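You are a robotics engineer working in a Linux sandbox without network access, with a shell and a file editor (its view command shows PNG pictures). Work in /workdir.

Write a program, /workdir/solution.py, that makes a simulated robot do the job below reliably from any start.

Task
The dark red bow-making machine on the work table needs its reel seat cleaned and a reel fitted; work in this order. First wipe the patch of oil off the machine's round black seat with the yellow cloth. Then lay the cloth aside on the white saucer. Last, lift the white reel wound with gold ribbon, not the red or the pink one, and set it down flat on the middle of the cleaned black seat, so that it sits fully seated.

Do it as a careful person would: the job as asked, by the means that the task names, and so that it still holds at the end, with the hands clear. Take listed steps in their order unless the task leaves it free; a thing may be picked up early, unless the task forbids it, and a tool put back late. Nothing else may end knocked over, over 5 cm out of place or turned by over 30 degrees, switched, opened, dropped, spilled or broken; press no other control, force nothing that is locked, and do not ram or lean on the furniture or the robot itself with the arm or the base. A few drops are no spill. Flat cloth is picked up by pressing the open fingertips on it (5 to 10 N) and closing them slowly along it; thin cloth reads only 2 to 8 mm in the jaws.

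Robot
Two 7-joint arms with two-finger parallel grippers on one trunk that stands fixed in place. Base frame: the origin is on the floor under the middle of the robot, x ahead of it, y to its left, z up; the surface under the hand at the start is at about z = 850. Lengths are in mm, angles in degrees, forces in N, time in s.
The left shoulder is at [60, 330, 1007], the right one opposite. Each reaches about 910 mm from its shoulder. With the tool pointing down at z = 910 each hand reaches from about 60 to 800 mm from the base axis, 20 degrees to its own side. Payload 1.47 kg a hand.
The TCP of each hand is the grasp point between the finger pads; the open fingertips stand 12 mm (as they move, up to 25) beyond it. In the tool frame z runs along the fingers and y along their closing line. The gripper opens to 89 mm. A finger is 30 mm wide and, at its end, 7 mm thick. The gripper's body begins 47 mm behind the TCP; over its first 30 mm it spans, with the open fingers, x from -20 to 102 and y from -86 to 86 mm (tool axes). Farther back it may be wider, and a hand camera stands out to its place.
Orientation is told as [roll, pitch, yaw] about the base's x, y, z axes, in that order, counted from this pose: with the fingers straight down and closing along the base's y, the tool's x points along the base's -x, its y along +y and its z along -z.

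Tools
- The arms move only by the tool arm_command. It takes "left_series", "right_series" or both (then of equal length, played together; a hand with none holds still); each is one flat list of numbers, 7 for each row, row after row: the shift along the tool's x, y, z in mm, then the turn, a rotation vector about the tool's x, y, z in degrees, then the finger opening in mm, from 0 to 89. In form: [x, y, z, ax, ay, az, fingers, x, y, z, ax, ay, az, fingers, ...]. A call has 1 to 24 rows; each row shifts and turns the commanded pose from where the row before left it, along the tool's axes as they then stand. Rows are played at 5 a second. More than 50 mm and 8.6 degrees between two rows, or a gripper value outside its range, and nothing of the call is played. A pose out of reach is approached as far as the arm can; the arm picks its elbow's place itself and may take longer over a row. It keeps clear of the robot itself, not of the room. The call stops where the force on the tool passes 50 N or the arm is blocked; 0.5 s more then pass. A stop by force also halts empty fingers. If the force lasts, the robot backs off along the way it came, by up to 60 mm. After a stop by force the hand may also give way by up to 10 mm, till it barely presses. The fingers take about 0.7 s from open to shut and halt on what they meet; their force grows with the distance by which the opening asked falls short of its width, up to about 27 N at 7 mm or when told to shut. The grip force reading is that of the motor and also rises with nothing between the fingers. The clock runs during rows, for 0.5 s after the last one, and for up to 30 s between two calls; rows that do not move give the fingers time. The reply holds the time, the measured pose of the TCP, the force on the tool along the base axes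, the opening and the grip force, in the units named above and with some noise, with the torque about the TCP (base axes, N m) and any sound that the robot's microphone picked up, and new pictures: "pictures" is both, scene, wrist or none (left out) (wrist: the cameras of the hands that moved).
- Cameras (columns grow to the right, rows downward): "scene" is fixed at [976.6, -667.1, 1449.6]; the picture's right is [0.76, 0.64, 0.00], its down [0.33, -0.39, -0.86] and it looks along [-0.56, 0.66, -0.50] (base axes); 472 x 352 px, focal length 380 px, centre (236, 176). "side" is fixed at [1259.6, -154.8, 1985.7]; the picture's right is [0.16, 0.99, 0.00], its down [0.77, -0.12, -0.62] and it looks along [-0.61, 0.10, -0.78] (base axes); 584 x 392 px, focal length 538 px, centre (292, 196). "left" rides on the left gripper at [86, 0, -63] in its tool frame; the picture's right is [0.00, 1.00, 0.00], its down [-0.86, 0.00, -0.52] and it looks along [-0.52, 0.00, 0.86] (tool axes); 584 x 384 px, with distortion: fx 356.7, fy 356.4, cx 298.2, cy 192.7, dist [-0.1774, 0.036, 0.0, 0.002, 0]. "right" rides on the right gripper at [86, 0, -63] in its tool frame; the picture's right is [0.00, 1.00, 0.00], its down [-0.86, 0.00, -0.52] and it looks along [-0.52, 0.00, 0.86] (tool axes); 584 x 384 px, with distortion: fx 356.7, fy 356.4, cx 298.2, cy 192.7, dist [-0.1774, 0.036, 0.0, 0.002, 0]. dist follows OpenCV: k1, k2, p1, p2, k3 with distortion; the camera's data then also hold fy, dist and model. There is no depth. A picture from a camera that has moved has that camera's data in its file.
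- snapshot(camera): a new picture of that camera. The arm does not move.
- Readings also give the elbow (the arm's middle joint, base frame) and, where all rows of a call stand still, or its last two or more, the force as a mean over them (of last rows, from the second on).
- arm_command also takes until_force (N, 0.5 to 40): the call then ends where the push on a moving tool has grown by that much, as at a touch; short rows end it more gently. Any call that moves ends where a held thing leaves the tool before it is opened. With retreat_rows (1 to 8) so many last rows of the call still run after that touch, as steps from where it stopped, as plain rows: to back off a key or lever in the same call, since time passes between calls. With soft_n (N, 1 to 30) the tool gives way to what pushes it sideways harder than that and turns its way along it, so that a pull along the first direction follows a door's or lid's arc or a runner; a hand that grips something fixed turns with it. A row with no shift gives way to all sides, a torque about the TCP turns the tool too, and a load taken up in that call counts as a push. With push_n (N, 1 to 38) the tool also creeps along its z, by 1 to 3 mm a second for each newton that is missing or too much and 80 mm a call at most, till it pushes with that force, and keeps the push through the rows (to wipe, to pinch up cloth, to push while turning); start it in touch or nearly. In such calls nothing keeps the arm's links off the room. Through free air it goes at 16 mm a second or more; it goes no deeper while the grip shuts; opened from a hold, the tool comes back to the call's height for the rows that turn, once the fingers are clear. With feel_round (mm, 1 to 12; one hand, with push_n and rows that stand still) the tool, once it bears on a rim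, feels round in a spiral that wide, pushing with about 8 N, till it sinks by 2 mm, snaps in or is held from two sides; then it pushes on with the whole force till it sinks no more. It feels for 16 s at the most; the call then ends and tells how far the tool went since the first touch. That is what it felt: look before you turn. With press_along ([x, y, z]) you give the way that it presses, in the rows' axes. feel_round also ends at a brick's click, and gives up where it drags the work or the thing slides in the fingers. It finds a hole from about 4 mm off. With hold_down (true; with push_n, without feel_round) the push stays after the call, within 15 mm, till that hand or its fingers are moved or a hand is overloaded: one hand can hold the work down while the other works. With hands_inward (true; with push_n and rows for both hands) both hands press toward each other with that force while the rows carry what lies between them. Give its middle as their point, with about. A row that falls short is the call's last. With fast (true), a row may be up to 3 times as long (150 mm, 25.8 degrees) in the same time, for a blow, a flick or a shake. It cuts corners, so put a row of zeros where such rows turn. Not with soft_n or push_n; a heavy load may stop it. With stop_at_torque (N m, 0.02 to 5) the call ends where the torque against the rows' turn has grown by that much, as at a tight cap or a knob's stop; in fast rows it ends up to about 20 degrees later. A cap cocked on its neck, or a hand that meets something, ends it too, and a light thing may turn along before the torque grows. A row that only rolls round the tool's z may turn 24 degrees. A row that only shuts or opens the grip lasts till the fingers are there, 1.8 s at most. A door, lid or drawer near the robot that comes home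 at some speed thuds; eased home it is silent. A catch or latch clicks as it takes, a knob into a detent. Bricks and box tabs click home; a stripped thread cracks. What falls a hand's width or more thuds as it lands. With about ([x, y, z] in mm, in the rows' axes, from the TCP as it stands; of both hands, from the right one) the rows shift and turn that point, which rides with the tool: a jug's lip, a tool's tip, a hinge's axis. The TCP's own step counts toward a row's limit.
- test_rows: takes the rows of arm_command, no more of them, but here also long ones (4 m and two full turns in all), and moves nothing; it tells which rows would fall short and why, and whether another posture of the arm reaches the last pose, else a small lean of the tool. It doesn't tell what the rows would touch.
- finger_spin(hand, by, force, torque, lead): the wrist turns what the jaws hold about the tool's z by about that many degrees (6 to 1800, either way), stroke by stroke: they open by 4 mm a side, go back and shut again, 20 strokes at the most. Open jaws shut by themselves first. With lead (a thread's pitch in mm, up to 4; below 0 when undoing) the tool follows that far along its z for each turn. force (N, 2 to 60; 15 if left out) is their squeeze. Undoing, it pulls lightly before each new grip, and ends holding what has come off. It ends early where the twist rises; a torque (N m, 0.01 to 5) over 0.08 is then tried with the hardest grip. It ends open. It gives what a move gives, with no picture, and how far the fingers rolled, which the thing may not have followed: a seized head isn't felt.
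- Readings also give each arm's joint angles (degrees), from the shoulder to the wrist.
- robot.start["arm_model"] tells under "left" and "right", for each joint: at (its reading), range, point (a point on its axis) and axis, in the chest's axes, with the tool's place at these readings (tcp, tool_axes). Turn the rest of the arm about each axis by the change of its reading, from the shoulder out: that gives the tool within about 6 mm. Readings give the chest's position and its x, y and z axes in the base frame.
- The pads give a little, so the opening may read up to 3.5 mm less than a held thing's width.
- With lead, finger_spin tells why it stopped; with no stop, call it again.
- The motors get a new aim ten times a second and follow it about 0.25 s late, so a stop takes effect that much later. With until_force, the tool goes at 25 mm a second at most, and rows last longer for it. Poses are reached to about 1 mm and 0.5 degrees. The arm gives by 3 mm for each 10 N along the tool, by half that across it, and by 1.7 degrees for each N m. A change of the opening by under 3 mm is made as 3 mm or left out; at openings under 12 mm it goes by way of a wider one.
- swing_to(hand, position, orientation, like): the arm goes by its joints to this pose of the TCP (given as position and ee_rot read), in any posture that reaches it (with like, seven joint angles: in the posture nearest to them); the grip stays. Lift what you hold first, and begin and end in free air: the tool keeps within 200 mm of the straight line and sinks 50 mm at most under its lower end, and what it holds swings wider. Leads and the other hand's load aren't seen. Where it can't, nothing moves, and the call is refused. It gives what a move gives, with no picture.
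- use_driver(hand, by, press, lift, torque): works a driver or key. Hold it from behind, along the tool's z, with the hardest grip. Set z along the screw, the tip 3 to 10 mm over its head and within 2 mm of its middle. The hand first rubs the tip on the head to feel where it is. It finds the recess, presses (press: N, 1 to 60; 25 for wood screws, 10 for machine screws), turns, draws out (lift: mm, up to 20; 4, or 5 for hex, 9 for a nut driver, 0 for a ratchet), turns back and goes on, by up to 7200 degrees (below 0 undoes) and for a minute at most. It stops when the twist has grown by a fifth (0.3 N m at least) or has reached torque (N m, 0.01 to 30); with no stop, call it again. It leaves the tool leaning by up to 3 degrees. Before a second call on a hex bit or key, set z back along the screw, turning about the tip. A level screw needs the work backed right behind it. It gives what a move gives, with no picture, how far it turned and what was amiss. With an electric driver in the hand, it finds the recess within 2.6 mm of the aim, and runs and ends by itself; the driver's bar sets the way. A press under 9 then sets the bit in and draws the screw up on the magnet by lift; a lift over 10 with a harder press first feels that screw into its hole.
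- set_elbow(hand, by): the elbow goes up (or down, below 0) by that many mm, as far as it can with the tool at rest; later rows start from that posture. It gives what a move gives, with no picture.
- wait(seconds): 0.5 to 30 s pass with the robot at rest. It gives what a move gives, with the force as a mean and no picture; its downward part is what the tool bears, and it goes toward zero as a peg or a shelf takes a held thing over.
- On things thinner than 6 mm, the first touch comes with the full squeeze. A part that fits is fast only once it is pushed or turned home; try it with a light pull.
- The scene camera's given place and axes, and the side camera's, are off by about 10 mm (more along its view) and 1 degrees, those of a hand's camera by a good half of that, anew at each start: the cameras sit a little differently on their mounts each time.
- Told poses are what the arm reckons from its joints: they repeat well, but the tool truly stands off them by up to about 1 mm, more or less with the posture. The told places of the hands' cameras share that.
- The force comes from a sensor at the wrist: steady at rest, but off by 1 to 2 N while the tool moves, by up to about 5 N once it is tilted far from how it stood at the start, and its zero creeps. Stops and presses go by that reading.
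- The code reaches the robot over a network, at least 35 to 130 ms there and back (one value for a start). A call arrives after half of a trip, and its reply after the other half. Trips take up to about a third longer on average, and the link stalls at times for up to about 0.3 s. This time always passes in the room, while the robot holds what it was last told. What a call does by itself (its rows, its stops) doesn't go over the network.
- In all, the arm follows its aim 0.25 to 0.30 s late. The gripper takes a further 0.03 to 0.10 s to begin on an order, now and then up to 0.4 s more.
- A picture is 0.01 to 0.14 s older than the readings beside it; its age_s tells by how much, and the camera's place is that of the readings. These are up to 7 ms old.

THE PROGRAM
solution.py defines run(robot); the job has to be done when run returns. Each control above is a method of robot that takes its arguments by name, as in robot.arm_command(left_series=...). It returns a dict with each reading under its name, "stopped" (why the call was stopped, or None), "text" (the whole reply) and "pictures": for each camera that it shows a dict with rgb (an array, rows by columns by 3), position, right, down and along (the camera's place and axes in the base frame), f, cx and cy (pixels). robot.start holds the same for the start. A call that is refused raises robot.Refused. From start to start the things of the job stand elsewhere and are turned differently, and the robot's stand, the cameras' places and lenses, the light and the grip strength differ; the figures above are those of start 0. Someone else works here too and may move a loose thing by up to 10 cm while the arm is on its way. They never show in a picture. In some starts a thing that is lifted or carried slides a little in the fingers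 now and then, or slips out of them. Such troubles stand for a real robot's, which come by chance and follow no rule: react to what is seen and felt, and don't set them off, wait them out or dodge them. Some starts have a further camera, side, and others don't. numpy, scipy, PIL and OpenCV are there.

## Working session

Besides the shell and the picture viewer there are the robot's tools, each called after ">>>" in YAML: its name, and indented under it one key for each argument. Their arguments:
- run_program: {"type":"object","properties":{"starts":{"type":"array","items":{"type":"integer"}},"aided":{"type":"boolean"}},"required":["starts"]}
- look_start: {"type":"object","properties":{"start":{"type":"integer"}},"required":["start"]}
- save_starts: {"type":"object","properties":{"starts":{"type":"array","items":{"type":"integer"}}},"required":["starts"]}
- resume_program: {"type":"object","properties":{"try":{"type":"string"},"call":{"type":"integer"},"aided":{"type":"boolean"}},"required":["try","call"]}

Start 0 reads:
time_s: 0.0
left_position: [356.9, 161.4, 1140.9]
left_ee_rot: [0.1, 0.0, -0.1]
left_force: [0.0, 0.0, 0.0]
left_moment: [0.0, 0.0, 0.0]
left_finger_gap: 88.8
left_grasp_force: 0.1
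left_joint angles: [60.0, -26.9, -21.6, 111.7, -9.7, 93.6, -140.0]
left_elbow: [31.9, 417.1, 1290.0]
right_position: [366.9, -138.2, 1173.8]
right_ee_rot: [0.0, -0.1, -0.1]
right_force: [0.0, 0.0, 0.0]
right_moment: [0.0, 0.0, 0.0]
right_finger_gap: 88.8
right_grasp_force: 0.0
right_joint angles: [60.5, -20.6, -21.1, 101.6, -7.4, 97.6, -140.2]
right_elbow: [48.1, -389.1, 1298.0]
chest position: [-0.2, 0.1, 1007.1]
chest axes: [[1.0, -0.0002, 0.0], [0.0002, 1.0, 0.0], [0.0, 0.0, 1.0]]
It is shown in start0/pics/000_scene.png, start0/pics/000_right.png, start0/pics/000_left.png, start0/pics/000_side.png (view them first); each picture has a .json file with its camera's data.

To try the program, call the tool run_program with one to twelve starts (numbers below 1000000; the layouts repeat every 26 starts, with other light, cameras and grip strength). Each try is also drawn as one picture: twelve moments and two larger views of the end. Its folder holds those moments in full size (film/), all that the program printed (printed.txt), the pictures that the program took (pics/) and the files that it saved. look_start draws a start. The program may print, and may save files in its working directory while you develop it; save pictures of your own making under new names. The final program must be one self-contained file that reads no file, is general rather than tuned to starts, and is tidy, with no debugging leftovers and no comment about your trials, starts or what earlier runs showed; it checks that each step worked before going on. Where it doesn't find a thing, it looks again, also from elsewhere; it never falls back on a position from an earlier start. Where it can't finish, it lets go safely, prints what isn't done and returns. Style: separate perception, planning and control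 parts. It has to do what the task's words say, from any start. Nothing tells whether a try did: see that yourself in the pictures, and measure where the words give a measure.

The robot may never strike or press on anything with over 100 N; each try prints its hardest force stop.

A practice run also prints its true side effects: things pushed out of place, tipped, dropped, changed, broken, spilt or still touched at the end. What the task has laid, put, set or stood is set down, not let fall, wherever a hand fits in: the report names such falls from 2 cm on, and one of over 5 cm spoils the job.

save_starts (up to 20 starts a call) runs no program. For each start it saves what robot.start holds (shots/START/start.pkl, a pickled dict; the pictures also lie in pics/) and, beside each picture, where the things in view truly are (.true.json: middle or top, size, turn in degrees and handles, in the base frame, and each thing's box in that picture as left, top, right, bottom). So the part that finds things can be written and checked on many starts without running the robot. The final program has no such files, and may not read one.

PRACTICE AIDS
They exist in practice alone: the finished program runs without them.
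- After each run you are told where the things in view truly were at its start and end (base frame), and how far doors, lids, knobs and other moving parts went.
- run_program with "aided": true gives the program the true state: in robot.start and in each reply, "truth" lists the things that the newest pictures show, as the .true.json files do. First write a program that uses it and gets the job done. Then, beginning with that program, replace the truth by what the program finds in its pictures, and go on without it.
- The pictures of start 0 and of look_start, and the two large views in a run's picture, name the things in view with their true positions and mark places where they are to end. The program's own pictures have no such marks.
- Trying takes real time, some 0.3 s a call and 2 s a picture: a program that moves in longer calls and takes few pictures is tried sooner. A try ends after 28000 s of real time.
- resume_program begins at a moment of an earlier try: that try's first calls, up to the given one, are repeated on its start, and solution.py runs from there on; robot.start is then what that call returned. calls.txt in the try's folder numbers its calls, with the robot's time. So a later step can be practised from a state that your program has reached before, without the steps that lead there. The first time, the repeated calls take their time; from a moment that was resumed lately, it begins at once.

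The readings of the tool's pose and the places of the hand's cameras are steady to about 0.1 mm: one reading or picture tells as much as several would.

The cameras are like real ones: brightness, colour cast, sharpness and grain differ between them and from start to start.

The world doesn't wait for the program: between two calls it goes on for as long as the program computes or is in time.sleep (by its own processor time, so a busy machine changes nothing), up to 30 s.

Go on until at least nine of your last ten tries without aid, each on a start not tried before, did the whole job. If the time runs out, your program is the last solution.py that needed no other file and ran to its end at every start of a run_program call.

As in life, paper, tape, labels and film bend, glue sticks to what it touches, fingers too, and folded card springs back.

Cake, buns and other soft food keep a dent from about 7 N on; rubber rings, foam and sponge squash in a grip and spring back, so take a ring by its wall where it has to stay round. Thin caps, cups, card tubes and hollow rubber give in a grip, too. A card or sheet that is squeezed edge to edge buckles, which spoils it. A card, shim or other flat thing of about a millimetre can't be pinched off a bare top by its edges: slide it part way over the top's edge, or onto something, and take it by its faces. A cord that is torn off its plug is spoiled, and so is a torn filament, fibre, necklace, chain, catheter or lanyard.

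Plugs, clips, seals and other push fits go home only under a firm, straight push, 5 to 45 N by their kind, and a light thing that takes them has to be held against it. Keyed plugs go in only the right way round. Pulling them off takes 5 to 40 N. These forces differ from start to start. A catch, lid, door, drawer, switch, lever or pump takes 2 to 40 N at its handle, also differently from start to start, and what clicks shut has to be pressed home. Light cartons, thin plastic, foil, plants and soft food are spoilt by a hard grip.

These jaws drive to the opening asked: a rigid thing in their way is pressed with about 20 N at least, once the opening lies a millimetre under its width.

```bash
cd /workdir; ls -laR . | head -50; cat start0/pics/*.json; nproc; python3 -c "import cv2, scipy, numpy; print(cv2.__version__, scipy.__version__, numpy.__version__)"
```

```text
.:
total 16
drwxr-xr-x  4 agent agent 4096 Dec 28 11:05 .
drwxr-xr-x 22 root  root  4096 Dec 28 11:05 ..
drwxr-xr-x  2 agent agent 4096 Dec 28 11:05 pics
drwxr-xr-x  3 agent agent 4096 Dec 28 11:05 start0

./pics:
total 8
drwxr-xr-x 2 agent agent 4096 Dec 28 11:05 .
drwxr-xr-x 4 agent agent 4096 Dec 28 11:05 ..

./start0:
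total 12
drwxr-xr-x 3 agent agent 4096 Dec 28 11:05 .
drwxr-xr-x 4 agent agent 4096 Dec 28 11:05 ..
drwxr-xr-x 2 agent agent 4096 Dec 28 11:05 pics

./start0/pics:
total 1256
drwxr-xr-x 2 agent agent   4096 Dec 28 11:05 .
drwxr-xr-x 3 agent agent   4096 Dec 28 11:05 ..
-rw-r--r-- 1 agent agent    267 Jan  1  1970 000_left.json
-rw-r--r-- 1 agent agent 287596 Jan  1  1970 000_left.png
-rw-r--r-- 1 agent agent    267 Jan  1  1970 000_right.json
-rw-r--r-- 1 agent agent 290057 Jan  1  1970 000_right.png
-rw-r--r-- 1 agent agent    196 Jan  1  1970 000_scene.json
-rw-r--r-- 1 agent agent 316673 Jan  1  1970 000_scene.png
-rw-r--r-- 1 agent agent    195 Jan  1  1970 000_side.json
-rw-r--r-- 1 agent agent 359692 Jan  1  1970 000_side.png
{"position": [269.9, 161.3, 1203.2], "right": [0.0016, 1.0, 0.0006], "down": [0.8553, -0.0018, 0.5182], "along": [0.5182, -0.0003, -0.8553], "f": 356.7, "cx": 298.2, "cy": 192.7, "fy": 356.4, "dist": [-0.1774, 0.036, 0.0, 0.002, 0], "model": "radial", "age_s": 0.018}{"position": [281.3, -138.4, 1237.2], "right": [0.0019, 1.0, -0.0001], "down": [0.855, -0.0016, 0.5186], "along": [0.5186, -0.0011, -0.855], "f": 356.7, "cx": 298.2, "cy": 192.7, "fy": 356.4, "dist": [-0.1774, 0.036, 0.0, 0.002, 0], "model": "radial", "age_s": 0.024}{"position": [976.6, -667.1, 1449.6], "right": [0.7648, 0.6443, 0.0], "down": [0.3252, -0.3861, -0.8632], "along": [-0.5561, 0.6602, -0.5048], "f": 380.0, "cx": 236.0, "cy": 176.0, "age_s": 0.097}{"position": [1259.6, -154.8, 1985.7], "right": [0.1579, 0.9875, 0.0], "down": [0.7742, -0.1238, -0.6207], "along": [-0.6129, 0.098, -0.784], "f": 538.5, "cx": 292.0, "cy": 196.0, "age_s": 0.095}2
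4.12.0 1.16.1 2.3.5
```

View /workdir/start0/pics/000_scene.png

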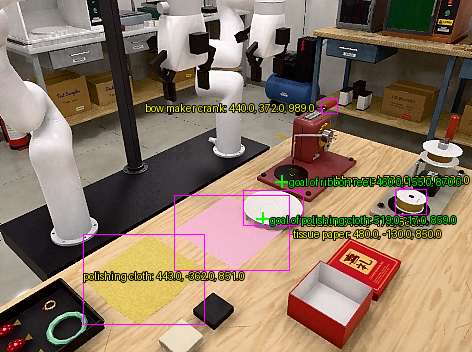

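View /workdir/start0/pics/000_side.png

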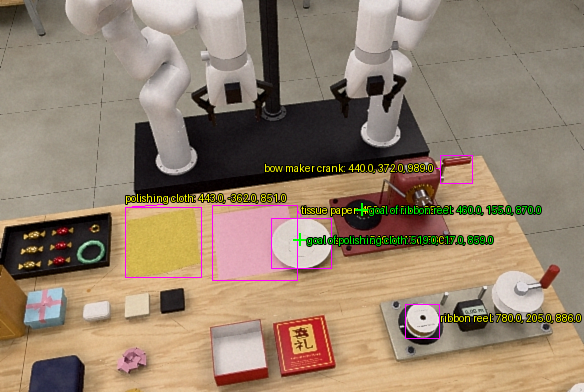

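View /workdir/start0/pics/000_left.png

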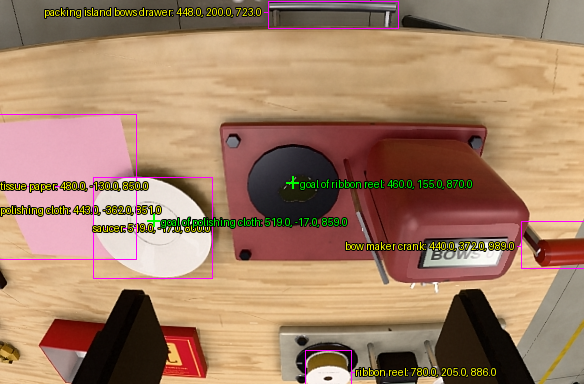

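View /workdir/start0/pics/000_right.png

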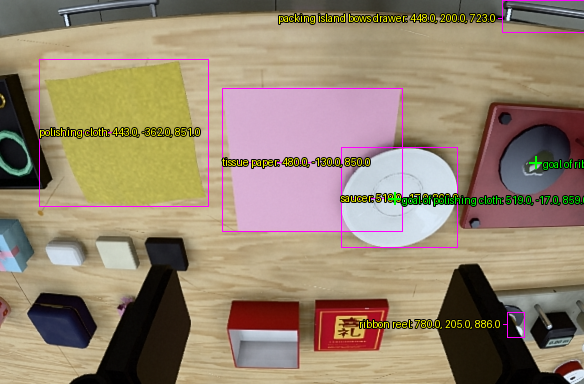

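>>> save_starts:
  starts: [0,1,2,3,4,5,6,7,8,9,10,11,12,13,14,15,16,17,18,19]

```text
shots/0: start.pkl, pics/000_scene.true.json, pics/000_right.true.json, pics/000_left.true.json, pics/000_side.true.json
shots/1: start.pkl, pics/000_scene.true.json, pics/000_right.true.json, pics/000_left.true.json, pics/000_side.true.json
shots/2: start.pkl, pics/000_scene.true.json, pics/000_right.true.json, pics/000_left.true.json, pics/000_side.true.json
shots/3: start.pkl, pics/000_scene.true.json, pics/000_right.true.json, pics/000_left.true.json, pics/000_side.true.json
shots/4: start.pkl, pics/000_scene.true.json, pics/000_right.true.json, pics/000_left.true.json, pics/000_side.true.json
shots/5: start.pkl, pics/000_scene.true.json, pics/000_right.true.json, pics/000_left.true.json, pics/000_side.true.json
shots/6: start.pkl, pics/000_scene.true.json, pics/000_right.true.json, pics/000_left.true.json, pics/000_side.true.json
shots/7: start.pkl, pics/000_scene.true.json, pics/000_right.true.json, pics/000_left.true.json, pics/000_side.true.json
shots/8: start.pkl, pics/000_scene.true.json, pics/000_right.true.json, pics/000_left.true.json, pics/000_side.true.json
shots/9: start.pkl, pics/000_scene.true.json, pics/000_right.true.json, pics/000_left.true.json, pics/000_side.true.json
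shots/10: start.pkl, pics/000_scene.true.json, pics/000_right.true.json, pics/000_left.true.json, pics/000_side.true.json
shots/11: start.pkl, pics/000_scene.true.json, pics/000_right.true.json, pics/000_left.true.json, pics/000_side.true.json
shots/12: start.pkl, pics/000_scene.true.json, pics/000_right.true.json, pics/000_left.true.json, pics/000_side.true.json
shots/13: start.pkl, pics/000_scene.true.json, pics/000_right.true.json, pics/000_left.true.json, pics/000_side.true.json
shots/14: start.pkl, pics/000_scene.true.json, pics/000_right.true.json, pics/000_left.true.json, pics/000_side.true.json
shots/15: start.pkl, pics/000_scene.true.json, pics/000_right.true.json, pics/000_left.true.json, pics/000_side.true.json
shots/16: start.pkl, pics/000_scene.true.json, pics/000_right.true.json, pics/000_left.true.json, pics/000_side.true.json
shots/17: start.pkl, pics/000_scene.true.json, pics/000_right.true.json, pics/000_left.true.json, pics/000_side.true.json
shots/18: start.pkl, pics/000_scene.true.json, pics/000_right.true.json, pics/000_left.true.json, pics/000_side.true.json
shots/19: start.pkl, pics/000_scene.true.json, pics/000_right.true.json, pics/000_left.true.json, pics/000_side.true.json
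```

>>> save_starts:
  starts: [20,21,22,23,24,25,26,27,28,29,30,31,32,33,34,35,36,37,38,39]

```text
shots/20: start.pkl, pics/000_scene.true.json, pics/000_right.true.json, pics/000_left.true.json, pics/000_side.true.json
shots/21: start.pkl, pics/000_scene.true.json, pics/000_right.true.json, pics/000_left.true.json, pics/000_side.true.json
shots/22: start.pkl, pics/000_scene.true.json, pics/000_right.true.json, pics/000_left.true.json, pics/000_side.true.json
shots/23: start.pkl, pics/000_scene.true.json, pics/000_right.true.json, pics/000_left.true.json, pics/000_side.true.json
shots/24: start.pkl, pics/000_scene.true.json, pics/000_right.true.json, pics/000_left.true.json, pics/000_side.true.json
shots/25: start.pkl, pics/000_scene.true.json, pics/000_right.true.json, pics/000_left.true.json, pics/000_side.true.json
shots/26: start.pkl, pics/000_scene.true.json, pics/000_right.true.json, pics/000_left.true.json, pics/000_side.true.json
shots/27: start.pkl, pics/000_scene.true.json, pics/000_right.true.json, pics/000_left.true.json, pics/000_side.true.json
shots/28: start.pkl, pics/000_scene.true.json, pics/000_right.true.json, pics/000_left.true.json, pics/000_side.true.json
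shots/29: start.pkl, pics/000_scene.true.json, pics/000_right.true.json, pics/000_left.true.json, pics/000_side.true.json
shots/30: start.pkl, pics/000_scene.true.json, pics/000_right.true.json, pics/000_left.true.json, pics/000_side.true.json
shots/31: start.pkl, pics/000_scene.true.json, pics/000_right.true.json, pics/000_left.true.json, pics/000_side.true.json
shots/32: start.pkl, pics/000_scene.true.json, pics/000_right.true.json, pics/000_left.true.json, pics/000_side.true.json
shots/33: start.pkl, pics/000_scene.true.json, pics/000_right.true.json, pics/000_left.true.json, pics/000_side.true.json
shots/34: start.pkl, pics/000_scene.true.json, pics/000_right.true.json, pics/000_left.true.json, pics/000_side.true.json
shots/35: start.pkl, pics/000_scene.true.json, pics/000_right.true.json, pics/000_left.true.json, pics/000_side.true.json
shots/36: start.pkl, pics/000_scene.true.json, pics/000_right.true.json, pics/000_left.true.json, pics/000_side.true.json
shots/37: start.pkl, pics/000_scene.true.json, pics/000_right.true.json, pics/000_left.true.json, pics/000_side.true.json
shots/38: start.pkl, pics/000_scene.true.json, pics/000_right.true.json, pics/000_left.true.json, pics/000_side.true.json
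shots/39: start.pkl, pics/000_scene.true.json, pics/000_right.true.json, pics/000_left.true.json, pics/000_side.true.json
```

```bash
cd /workdir; ls shots/0 shots/0/pics; for c in scene side left right; do echo $c; cat shots/0/pics/000_$c.true.json; echo; done; python3 -c "
import pickle
s=pickle.load(open('shots/0/start.pkl','rb'))
for k,v in s.items():
    if k=='pictures':
        for c,p in v.items():
            print(c,{kk:(vv if kk!='rgb' else vv.shape) for kk,vv in p.items()})
    else: print(k,repr(v))
"
```

```text
shots/0:
pics
start.pkl

shots/0/pics:
000_left.json
000_left.png
000_left.true.json
000_right.json
000_right.png
000_right.true.json
000_scene.json
000_scene.png
000_scene.true.json
000_side.json
000_side.png
000_side.true.json
scene
{"time_s": 0.0, "things": [{"name": "polishing cloth", "centre": [443.0, -362.0, 851.0], "corners": [[534.0, -445.0, 851.0], [524.0, -268.0, 851.0], [347.0, -277.0, 852.0], [356.0, -453.0, 851.0]], "top_z": 852.0, "own_corners": [[347.0, -277.0, 852.0], [356.0, -453.0, 851.0], [534.0, -445.0, 851.0], [524.0, -268.0, 851.0]], "lies_open": 1.0, "box": [83, 234, 204, 324]}, {"name": "saucer", "centre": [519.0, -17.0, 860.0], "size": [150.0, 148.0, 20.0], "yaw": -143.0, "tilt": 0, "foot_top_z": [850.0, 871.0], "box": [243, 190, 303, 225]}, {"name": "ribbon reel", "centre": [780.0, 205.0, 886.0], "size": [68.0, 68.0, 28.0], "yaw": -90.0, "tilt": 0, "foot_top_z": [872.0, 900.0], "box": [395, 189, 426, 214]}, {"name": "bow maker reel seat", "top": [460.0, 155.0, 870.0], "size": [80.0, 80.0], "yaw": 90.0}, {"name": "bow maker crank", "centre": [440.0, 372.0, 989.0], "handles": [[440.0, 387.0, 1005.0]], "moves": "turns", "axis": [0.0, 1.0, 0.0], "pivot": [440.0, 345.0, 950.0], "now": -0.0, "shut_open": [0.0, 360.0], "box": [321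, 99, 337, 113]}, {"name": "tissue paper", "centre": [480.0, -130.0, 850.0], "corners": [[580.0, -230.0, 850.0], [580.0, -30.0, 851.0], [380.0, -30.0, 850.0], [380.0, -230.0, 851.0]], "top_z": 851.0, "own_corners": [[380.0, -30.0, 850.0], [380.0, -230.0, 851.0], [580.0, -230.0, 850.0], [580.0, -30.0, 851.0]], "lies_open": 1.0, "box": [174, 195, 289, 270]}, {"name": "packing island bows drawer", "centre": [448.0, 200.0, 723.0], "handles": [[283.0, 200.0, 757.0]], "moves": "slides", "axis": [-1.0, 0.0, 0.0], "now": 0.0, "shut_open": [0.0, 320.0]}]}
side
{"time_s": 0.0, "things": [{"name": "polishing cloth", "centre": [443.0, -362.0, 851.0], "corners": [[534.0, -445.0, 851.0], [524.0, -268.0, 851.0], [347.0, -277.0, 852.0], [356.0, -453.0, 851.0]], "top_z": 852.0, "own_corners": [[347.0, -277.0, 852.0], [356.0, -453.0, 851.0], [534.0, -445.0, 851.0], [524.0, -268.0, 851.0]], "lies_open": 1.0, "box": [125, 207, 201, 277]}, {"name": "saucer", "centre": [519.0, -17.0, 860.0], "size": [150.0, 148.0, 20.0], "yaw": -143.0, "tilt": 0, "foot_top_z": [850.0, 871.0], "box": [271, 218, 331, 268]}, {"name": "ribbon reel", "centre": [780.0, 205.0, 886.0], "size": [68.0, 68.0, 28.0], "yaw": -90.0, "tilt": 0, "foot_top_z": [872.0, 900.0], "box": [405, 304, 439, 338]}, {"name": "bow maker reel seat", "top": [460.0, 155.0, 870.0], "size": [80.0, 80.0], "yaw": 90.0}, {"name": "bow maker crank", "centre": [440.0, 372.0, 989.0], "handles": [[440.0, 387.0, 1005.0]], "moves": "turns", "axis": [0.0, 1.0, 0.0], "pivot": [440.0, 345.0, 950.0], "now": -0.0, "shut_open": [0.0, 360.0], "box": [440, 155, 472, 183]}, {"name": "tissue paper", "centre": [480.0, -130.0, 850.0], "corners": [[580.0, -230.0, 850.0], [580.0, -30.0, 851.0], [380.0, -30.0, 850.0], [380.0, -230.0, 851.0]], "top_z": 851.0, "own_corners":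 [[380.0, -30.0, 850.0], [380.0, -230.0, 851.0], [580.0, -230.0, 850.0], [580.0, -30.0, 851.0]], "lies_open": 1.0, "box": [212, 205, 297, 280]}, {"name": "packing island bows drawer", "centre": [448.0, 200.0, 723.0], "handles": [[283.0, 200.0, 757.0]], "moves": "slides", "axis": [-1.0, 0.0, 0.0], "now": 0.0, "shut_open": [0.0, 320.0]}]}
left
{"time_s": 0.0, "things": [{"name": "polishing cloth", "centre": [443.0, -362.0, 851.0], "corners": [[534.0, -445.0, 851.0], [524.0, -268.0, 851.0], [347.0, -277.0, 852.0], [356.0, -453.0, 851.0]], "top_z": 852.0, "own_corners": [[347.0, -277.0, 852.0], [356.0, -453.0, 851.0], [534.0, -445.0, 851.0], [524.0, -268.0, 851.0]], "lies_open": 1.0, "box": [-15, 202, -3, 223]}, {"name": "saucer", "centre": [519.0, -17.0, 860.0], "size": [150.0, 148.0, 20.0], "yaw": -143.0, "tilt": 0, "foot_top_z": [850.0, 871.0], "box": [93, 177, 212, 278]}, {"name": "ribbon reel", "centre": [780.0, 205.0, 886.0], "size": [68.0, 68.0, 28.0], "yaw": -90.0, "tilt": 0, "foot_top_z": [872.0, 900.0], "box": [305, 350, 351, 390]}, {"name": "bow maker reel seat", "top": [460.0, 155.0, 870.0], "size": [80.0, 80.0], "yaw": 90.0}, {"name": "bow maker crank", "centre": [440.0, 372.0, 989.0], "handles": [[440.0, 387.0, 1005.0]], "moves": "turns", "axis": [0.0, 1.0, 0.0], "pivot": [440.0, 345.0, 950.0], "now": -0.0, "shut_open": [0.0, 360.0], "box": [521, 221, 616, 268]}, {"name": "tissue paper", "centre": [480.0, -130.0, 850.0], "corners": [[580.0, -230.0, 850.0], [580.0, -30.0, 851.0], [380.0, -30.0, 850.0], [380.0, -230.0, 851.0]], "top_z": 851.0, "own_corners": [[380.0, -30.0, 850.0], [380.0, -230.0, 851.0], [580.0, -230.0, 850.0], [580.0, -30.0, 851.0]], "lies_open": 1.0, "box": [-14, 114, 136, 259]}, {"name": "packing island bows drawer", "centre": [448.0, 200.0,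 723.0], "handles": [[283.0, 200.0, 757.0]], "moves": "slides", "axis": [-1.0, 0.0, 0.0], "now": 0.0, "shut_open": [0.0, 320.0], "box": [268, 1, 398, 28]}]}
right
{"time_s": 0.0, "things": [{"name": "polishing cloth", "centre": [443.0, -362.0, 851.0], "corners": [[534.0, -445.0, 851.0], [524.0, -268.0, 851.0], [347.0, -277.0, 852.0], [356.0, -453.0, 851.0]], "top_z": 852.0, "own_corners": [[347.0, -277.0, 852.0], [356.0, -453.0, 851.0], [534.0, -445.0, 851.0], [524.0, -268.0, 851.0]], "lies_open": 1.0, "box": [39, 59, 208, 206]}, {"name": "saucer", "centre": [519.0, -17.0, 860.0], "size": [150.0, 148.0, 20.0], "yaw": -143.0, "tilt": 0, "foot_top_z": [850.0, 871.0], "box": [341, 147, 457, 247]}, {"name": "ribbon reel", "centre": [780.0, 205.0, 886.0], "size": [68.0, 68.0, 28.0], "yaw": -90.0, "tilt": 0, "foot_top_z": [872.0, 900.0], "box": [507, 312, 524, 337]}, {"name": "bow maker reel seat", "top": [460.0, 155.0, 870.0], "size": [80.0, 80.0], "yaw": 90.0}, {"name": "bow maker crank", "centre": [440.0, 372.0, 989.0], "handles": [[440.0, 387.0, 1005.0]], "moves": "turns", "axis": [0.0, 1.0, 0.0], "pivot": [440.0, 345.0, 950.0], "now": -0.0, "shut_open": [0.0, 360.0]}, {"name": "tissue paper", "centre": [480.0, -130.0, 850.0], "corners": [[580.0, -230.0, 850.0], [580.0, -30.0, 851.0], [380.0, -30.0, 850.0], [380.0, -230.0, 851.0]], "top_z": 851.0, "own_corners": [[380.0, -30.0, 850.0], [380.0, -230.0, 851.0], [580.0, -230.0, 850.0], [580.0, -30.0, 851.0]], "lies_open": 1.0, "box": [222, 88, 402, 231]}, {"name": "packing island bows drawer", "centre": [448.0, 200.0, 723.0], "handles": [[283.0, 200.0, 757.0]], "moves": "slides", "axis": [-1.0, 0.0, 0.0], "now": 0.0, "shut_open": [0.0, 320.0], "box": [502, 0, 601, 32]}]}
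stopped None
text 'time_s: 0.0\nleft_position: [356.9, 161.4, 1140.9]\nleft_ee_rot: [0.1, 0.0, -0.1]\nleft_force: [0.0, 0.0, 0.0]\nleft_moment: [0.0, 0.0, 0.0]\nleft_finger_gap: 88.8\nleft_grasp_force: 0.1\nleft_joint angles: [60.0, -26.9, -21.6, 111.7, -9.7, 93.6, -140.0]\nleft_elbow: [31.9, 417.1, 1290.0]\nright_position: [366.9, -138.2, 1173.8]\nright_ee_rot: [0.0, -0.1, -0.1]\nright_force: [0.0, 0.0, 0.0]\nright_moment: [0.0, 0.0, 0.0]\nright_finger_gap: 88.8\nright_grasp_force: 0.0\nright_joint angles: [60.5, -20.6, -21.1, 101.6, -7.4, 97.6, -140.2]\nright_elbow: [48.1, -389.1, 1298.0]\nchest position: [-0.2, 0.1, 1007.1]\nchest axes: [[1.0, -0.0002, 0.0], [0.0002, 1.0, 0.0], [0.0, 0.0, 1.0]]'
time_s 0.0
left_position [356.9, 161.4, 1140.9]
left_ee_rot [0.1, 0.0, -0.1]
left_force [0.0, 0.0, 0.0]
left_moment [0.0, 0.0, 0.0]
left_finger_gap 88.8
left_grasp_force 0.1
left_joint angles [60.0, -26.9, -21.6, 111.7, -9.7, 93.6, -140.0]
left_elbow [31.9, 417.1, 1290.0]
right_position [366.9, -138.2, 1173.8]
right_ee_rot [0.0, -0.1, -0.1]
right_force [0.0, 0.0, 0.0]
right_moment [0.0, 0.0, 0.0]
right_finger_gap 88.8
right_grasp_force 0.0
right_joint angles [60.5, -20.6, -21.1, 101.6, -7.4, 97.6, -140.2]
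right_elbow [48.1, -389.1, 1298.0]
chest position [-0.2, 0.1, 1007.1]
chest axes [[1.0, -0.0002, 0.0], [0.0002, 1.0, 0.0], [0.0, 0.0, 1.0]]
scene {'position': array([ 976.6, -667.1, 1449.6]), 'right': array([0.7648, 0.6443, 0.    ]), 'down': array([ 0.3252, -0.3861, -0.8632]), 'along': array([-0.5561,  0.6602, -0.5048]), 'f': 380.0, 'cx': 236.0, 'cy': 176.0, 'age_s': 0.097, 'rgb': (352, 472, 3)}
right {'position': array([ 281.3, -138.4, 1237.2]), 'right': array([ 1.9e-03,  1.0e+00, -1.0e-04]), 'down': array([ 0.855 , -0.0016,  0.5186]), 'along': array([ 0.5186, -0.0011, -0.855 ]), 'f': 356.7, 'cx': 298.2, 'cy': 192.7, 'fy': 356.4, 'dist': array([-0.1774,  0.036 ,  0.    ,  0.002 ,  0.    ]), 'model': 'radial', 'age_s': 0.024, 'rgb': (384, 584, 3)}
left {'position': array([ 269.9,  161.3, 1203.2]), 'right': array([1.6e-03, 1.0e+00, 6.0e-04]), 'down': array([ 0.8553, -0.0018,  0.5182]), 'along': array([ 5.182e-01, -3.000e-04, -8.553e-01]), 'f': 356.7, 'cx': 298.2, 'cy': 192.7, 'fy': 356.4, 'dist': array([-0.1774,  0.036 ,  0.    ,  0.002 ,  0.    ]), 'model': 'radial', 'age_s': 0.018, 'rgb': (384, 584, 3)}
side {'position': array([1259.6, -154.8, 1985.7]), 'right': array([0.1579, 0.9875, 0.    ]), 'down': array([ 0.7742, -0.1238, -0.6207]), 'along': array([-0.6129,  0.098 , -0.784 ]), 'f': 538.5, 'cx': 292.0, 'cy': 196.0, 'age_s': 0.095, 'rgb': (392, 584, 3)}
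arm_model {'left': {'at': [60.04, -26.95, -21.55, 111.71, -9.69, 93.57, -140.05], 'range': [[-175.0, 175.0], [-116.0, 118.0], [-175.0, 175.0], [-3.0, 181.0], [-175.0, 175.0], [-95.0, 178.0], [-175.0, 175.0]], 'point': [[60.0, 330.0, 0.0], [60.0, 330.0, 0.0], [-6.3, 445.0, 261.2], [32.1, 417.0, 283.3], [298.5, 210.0, 380.8], [298.5, 210.0, 380.8], [356.8, 161.2, 283.7]], 'axis': [[0.0, 0.0, -1.0], [0.8664, 0.4994, 0.0], [0.2263, -0.3926, -0.8914], [0.6423, 0.7482, -0.1665], [-0.7641, 0.6422, -0.0619], [0.6433, 0.7656, 0.0015], [-0.0006, -0.0015, 1.0]], 'slides': [False, False, False, False, False, False, False], 'tcp': [356.9, 161.4, 133.9], 'tool_axes': [[-1.0, 0.0015, -0.0006], [0.0015, 1.0, 0.0015], [0.0006, 0.0015, -1.0]]}, 'right': {'at': [60.52, -20.62, -21.14, 101.57, -7.37, 97.64, -140.25], 'range': [[-175.0, 175.0], [-116.0, 118.0], [-175.0, 175.0], [-3.0, 181.0], [-175.0, 175.0], [-95.0, 178.0], [-175.0, 175.0]], 'point': [[60.0, -330.0, 0.0], [60.0, -330.0, 0.0], [9.2, -419.8, 274.2], [48.2, -389.3, 291.5], [308.0, -187.0, 413.6], [308.0, -187.0, 413.6], [366.7, -138.5, 316.7]], 'axis': [[0.0, 0.0, 1.0], [-0.8705, 0.4922, 0.0], [-0.1734, -0.3066, 0.9359], [-0.6458, 0.7529, 0.127], [0.7632, 0.632, 0.1342], [-0.6378, 0.7702, 0.0], [0.001, 0.0008, -1.0]], 'slides': [False, False, False, False, False, False, False], 'tcp': [366.8, -138.3, 166.9], 'tool_axes': [[-1.0, 0.0022, -0.001], [0.0022, 1.0, 0.0008], [0.001, 0.0008, -1.0]]}}
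```

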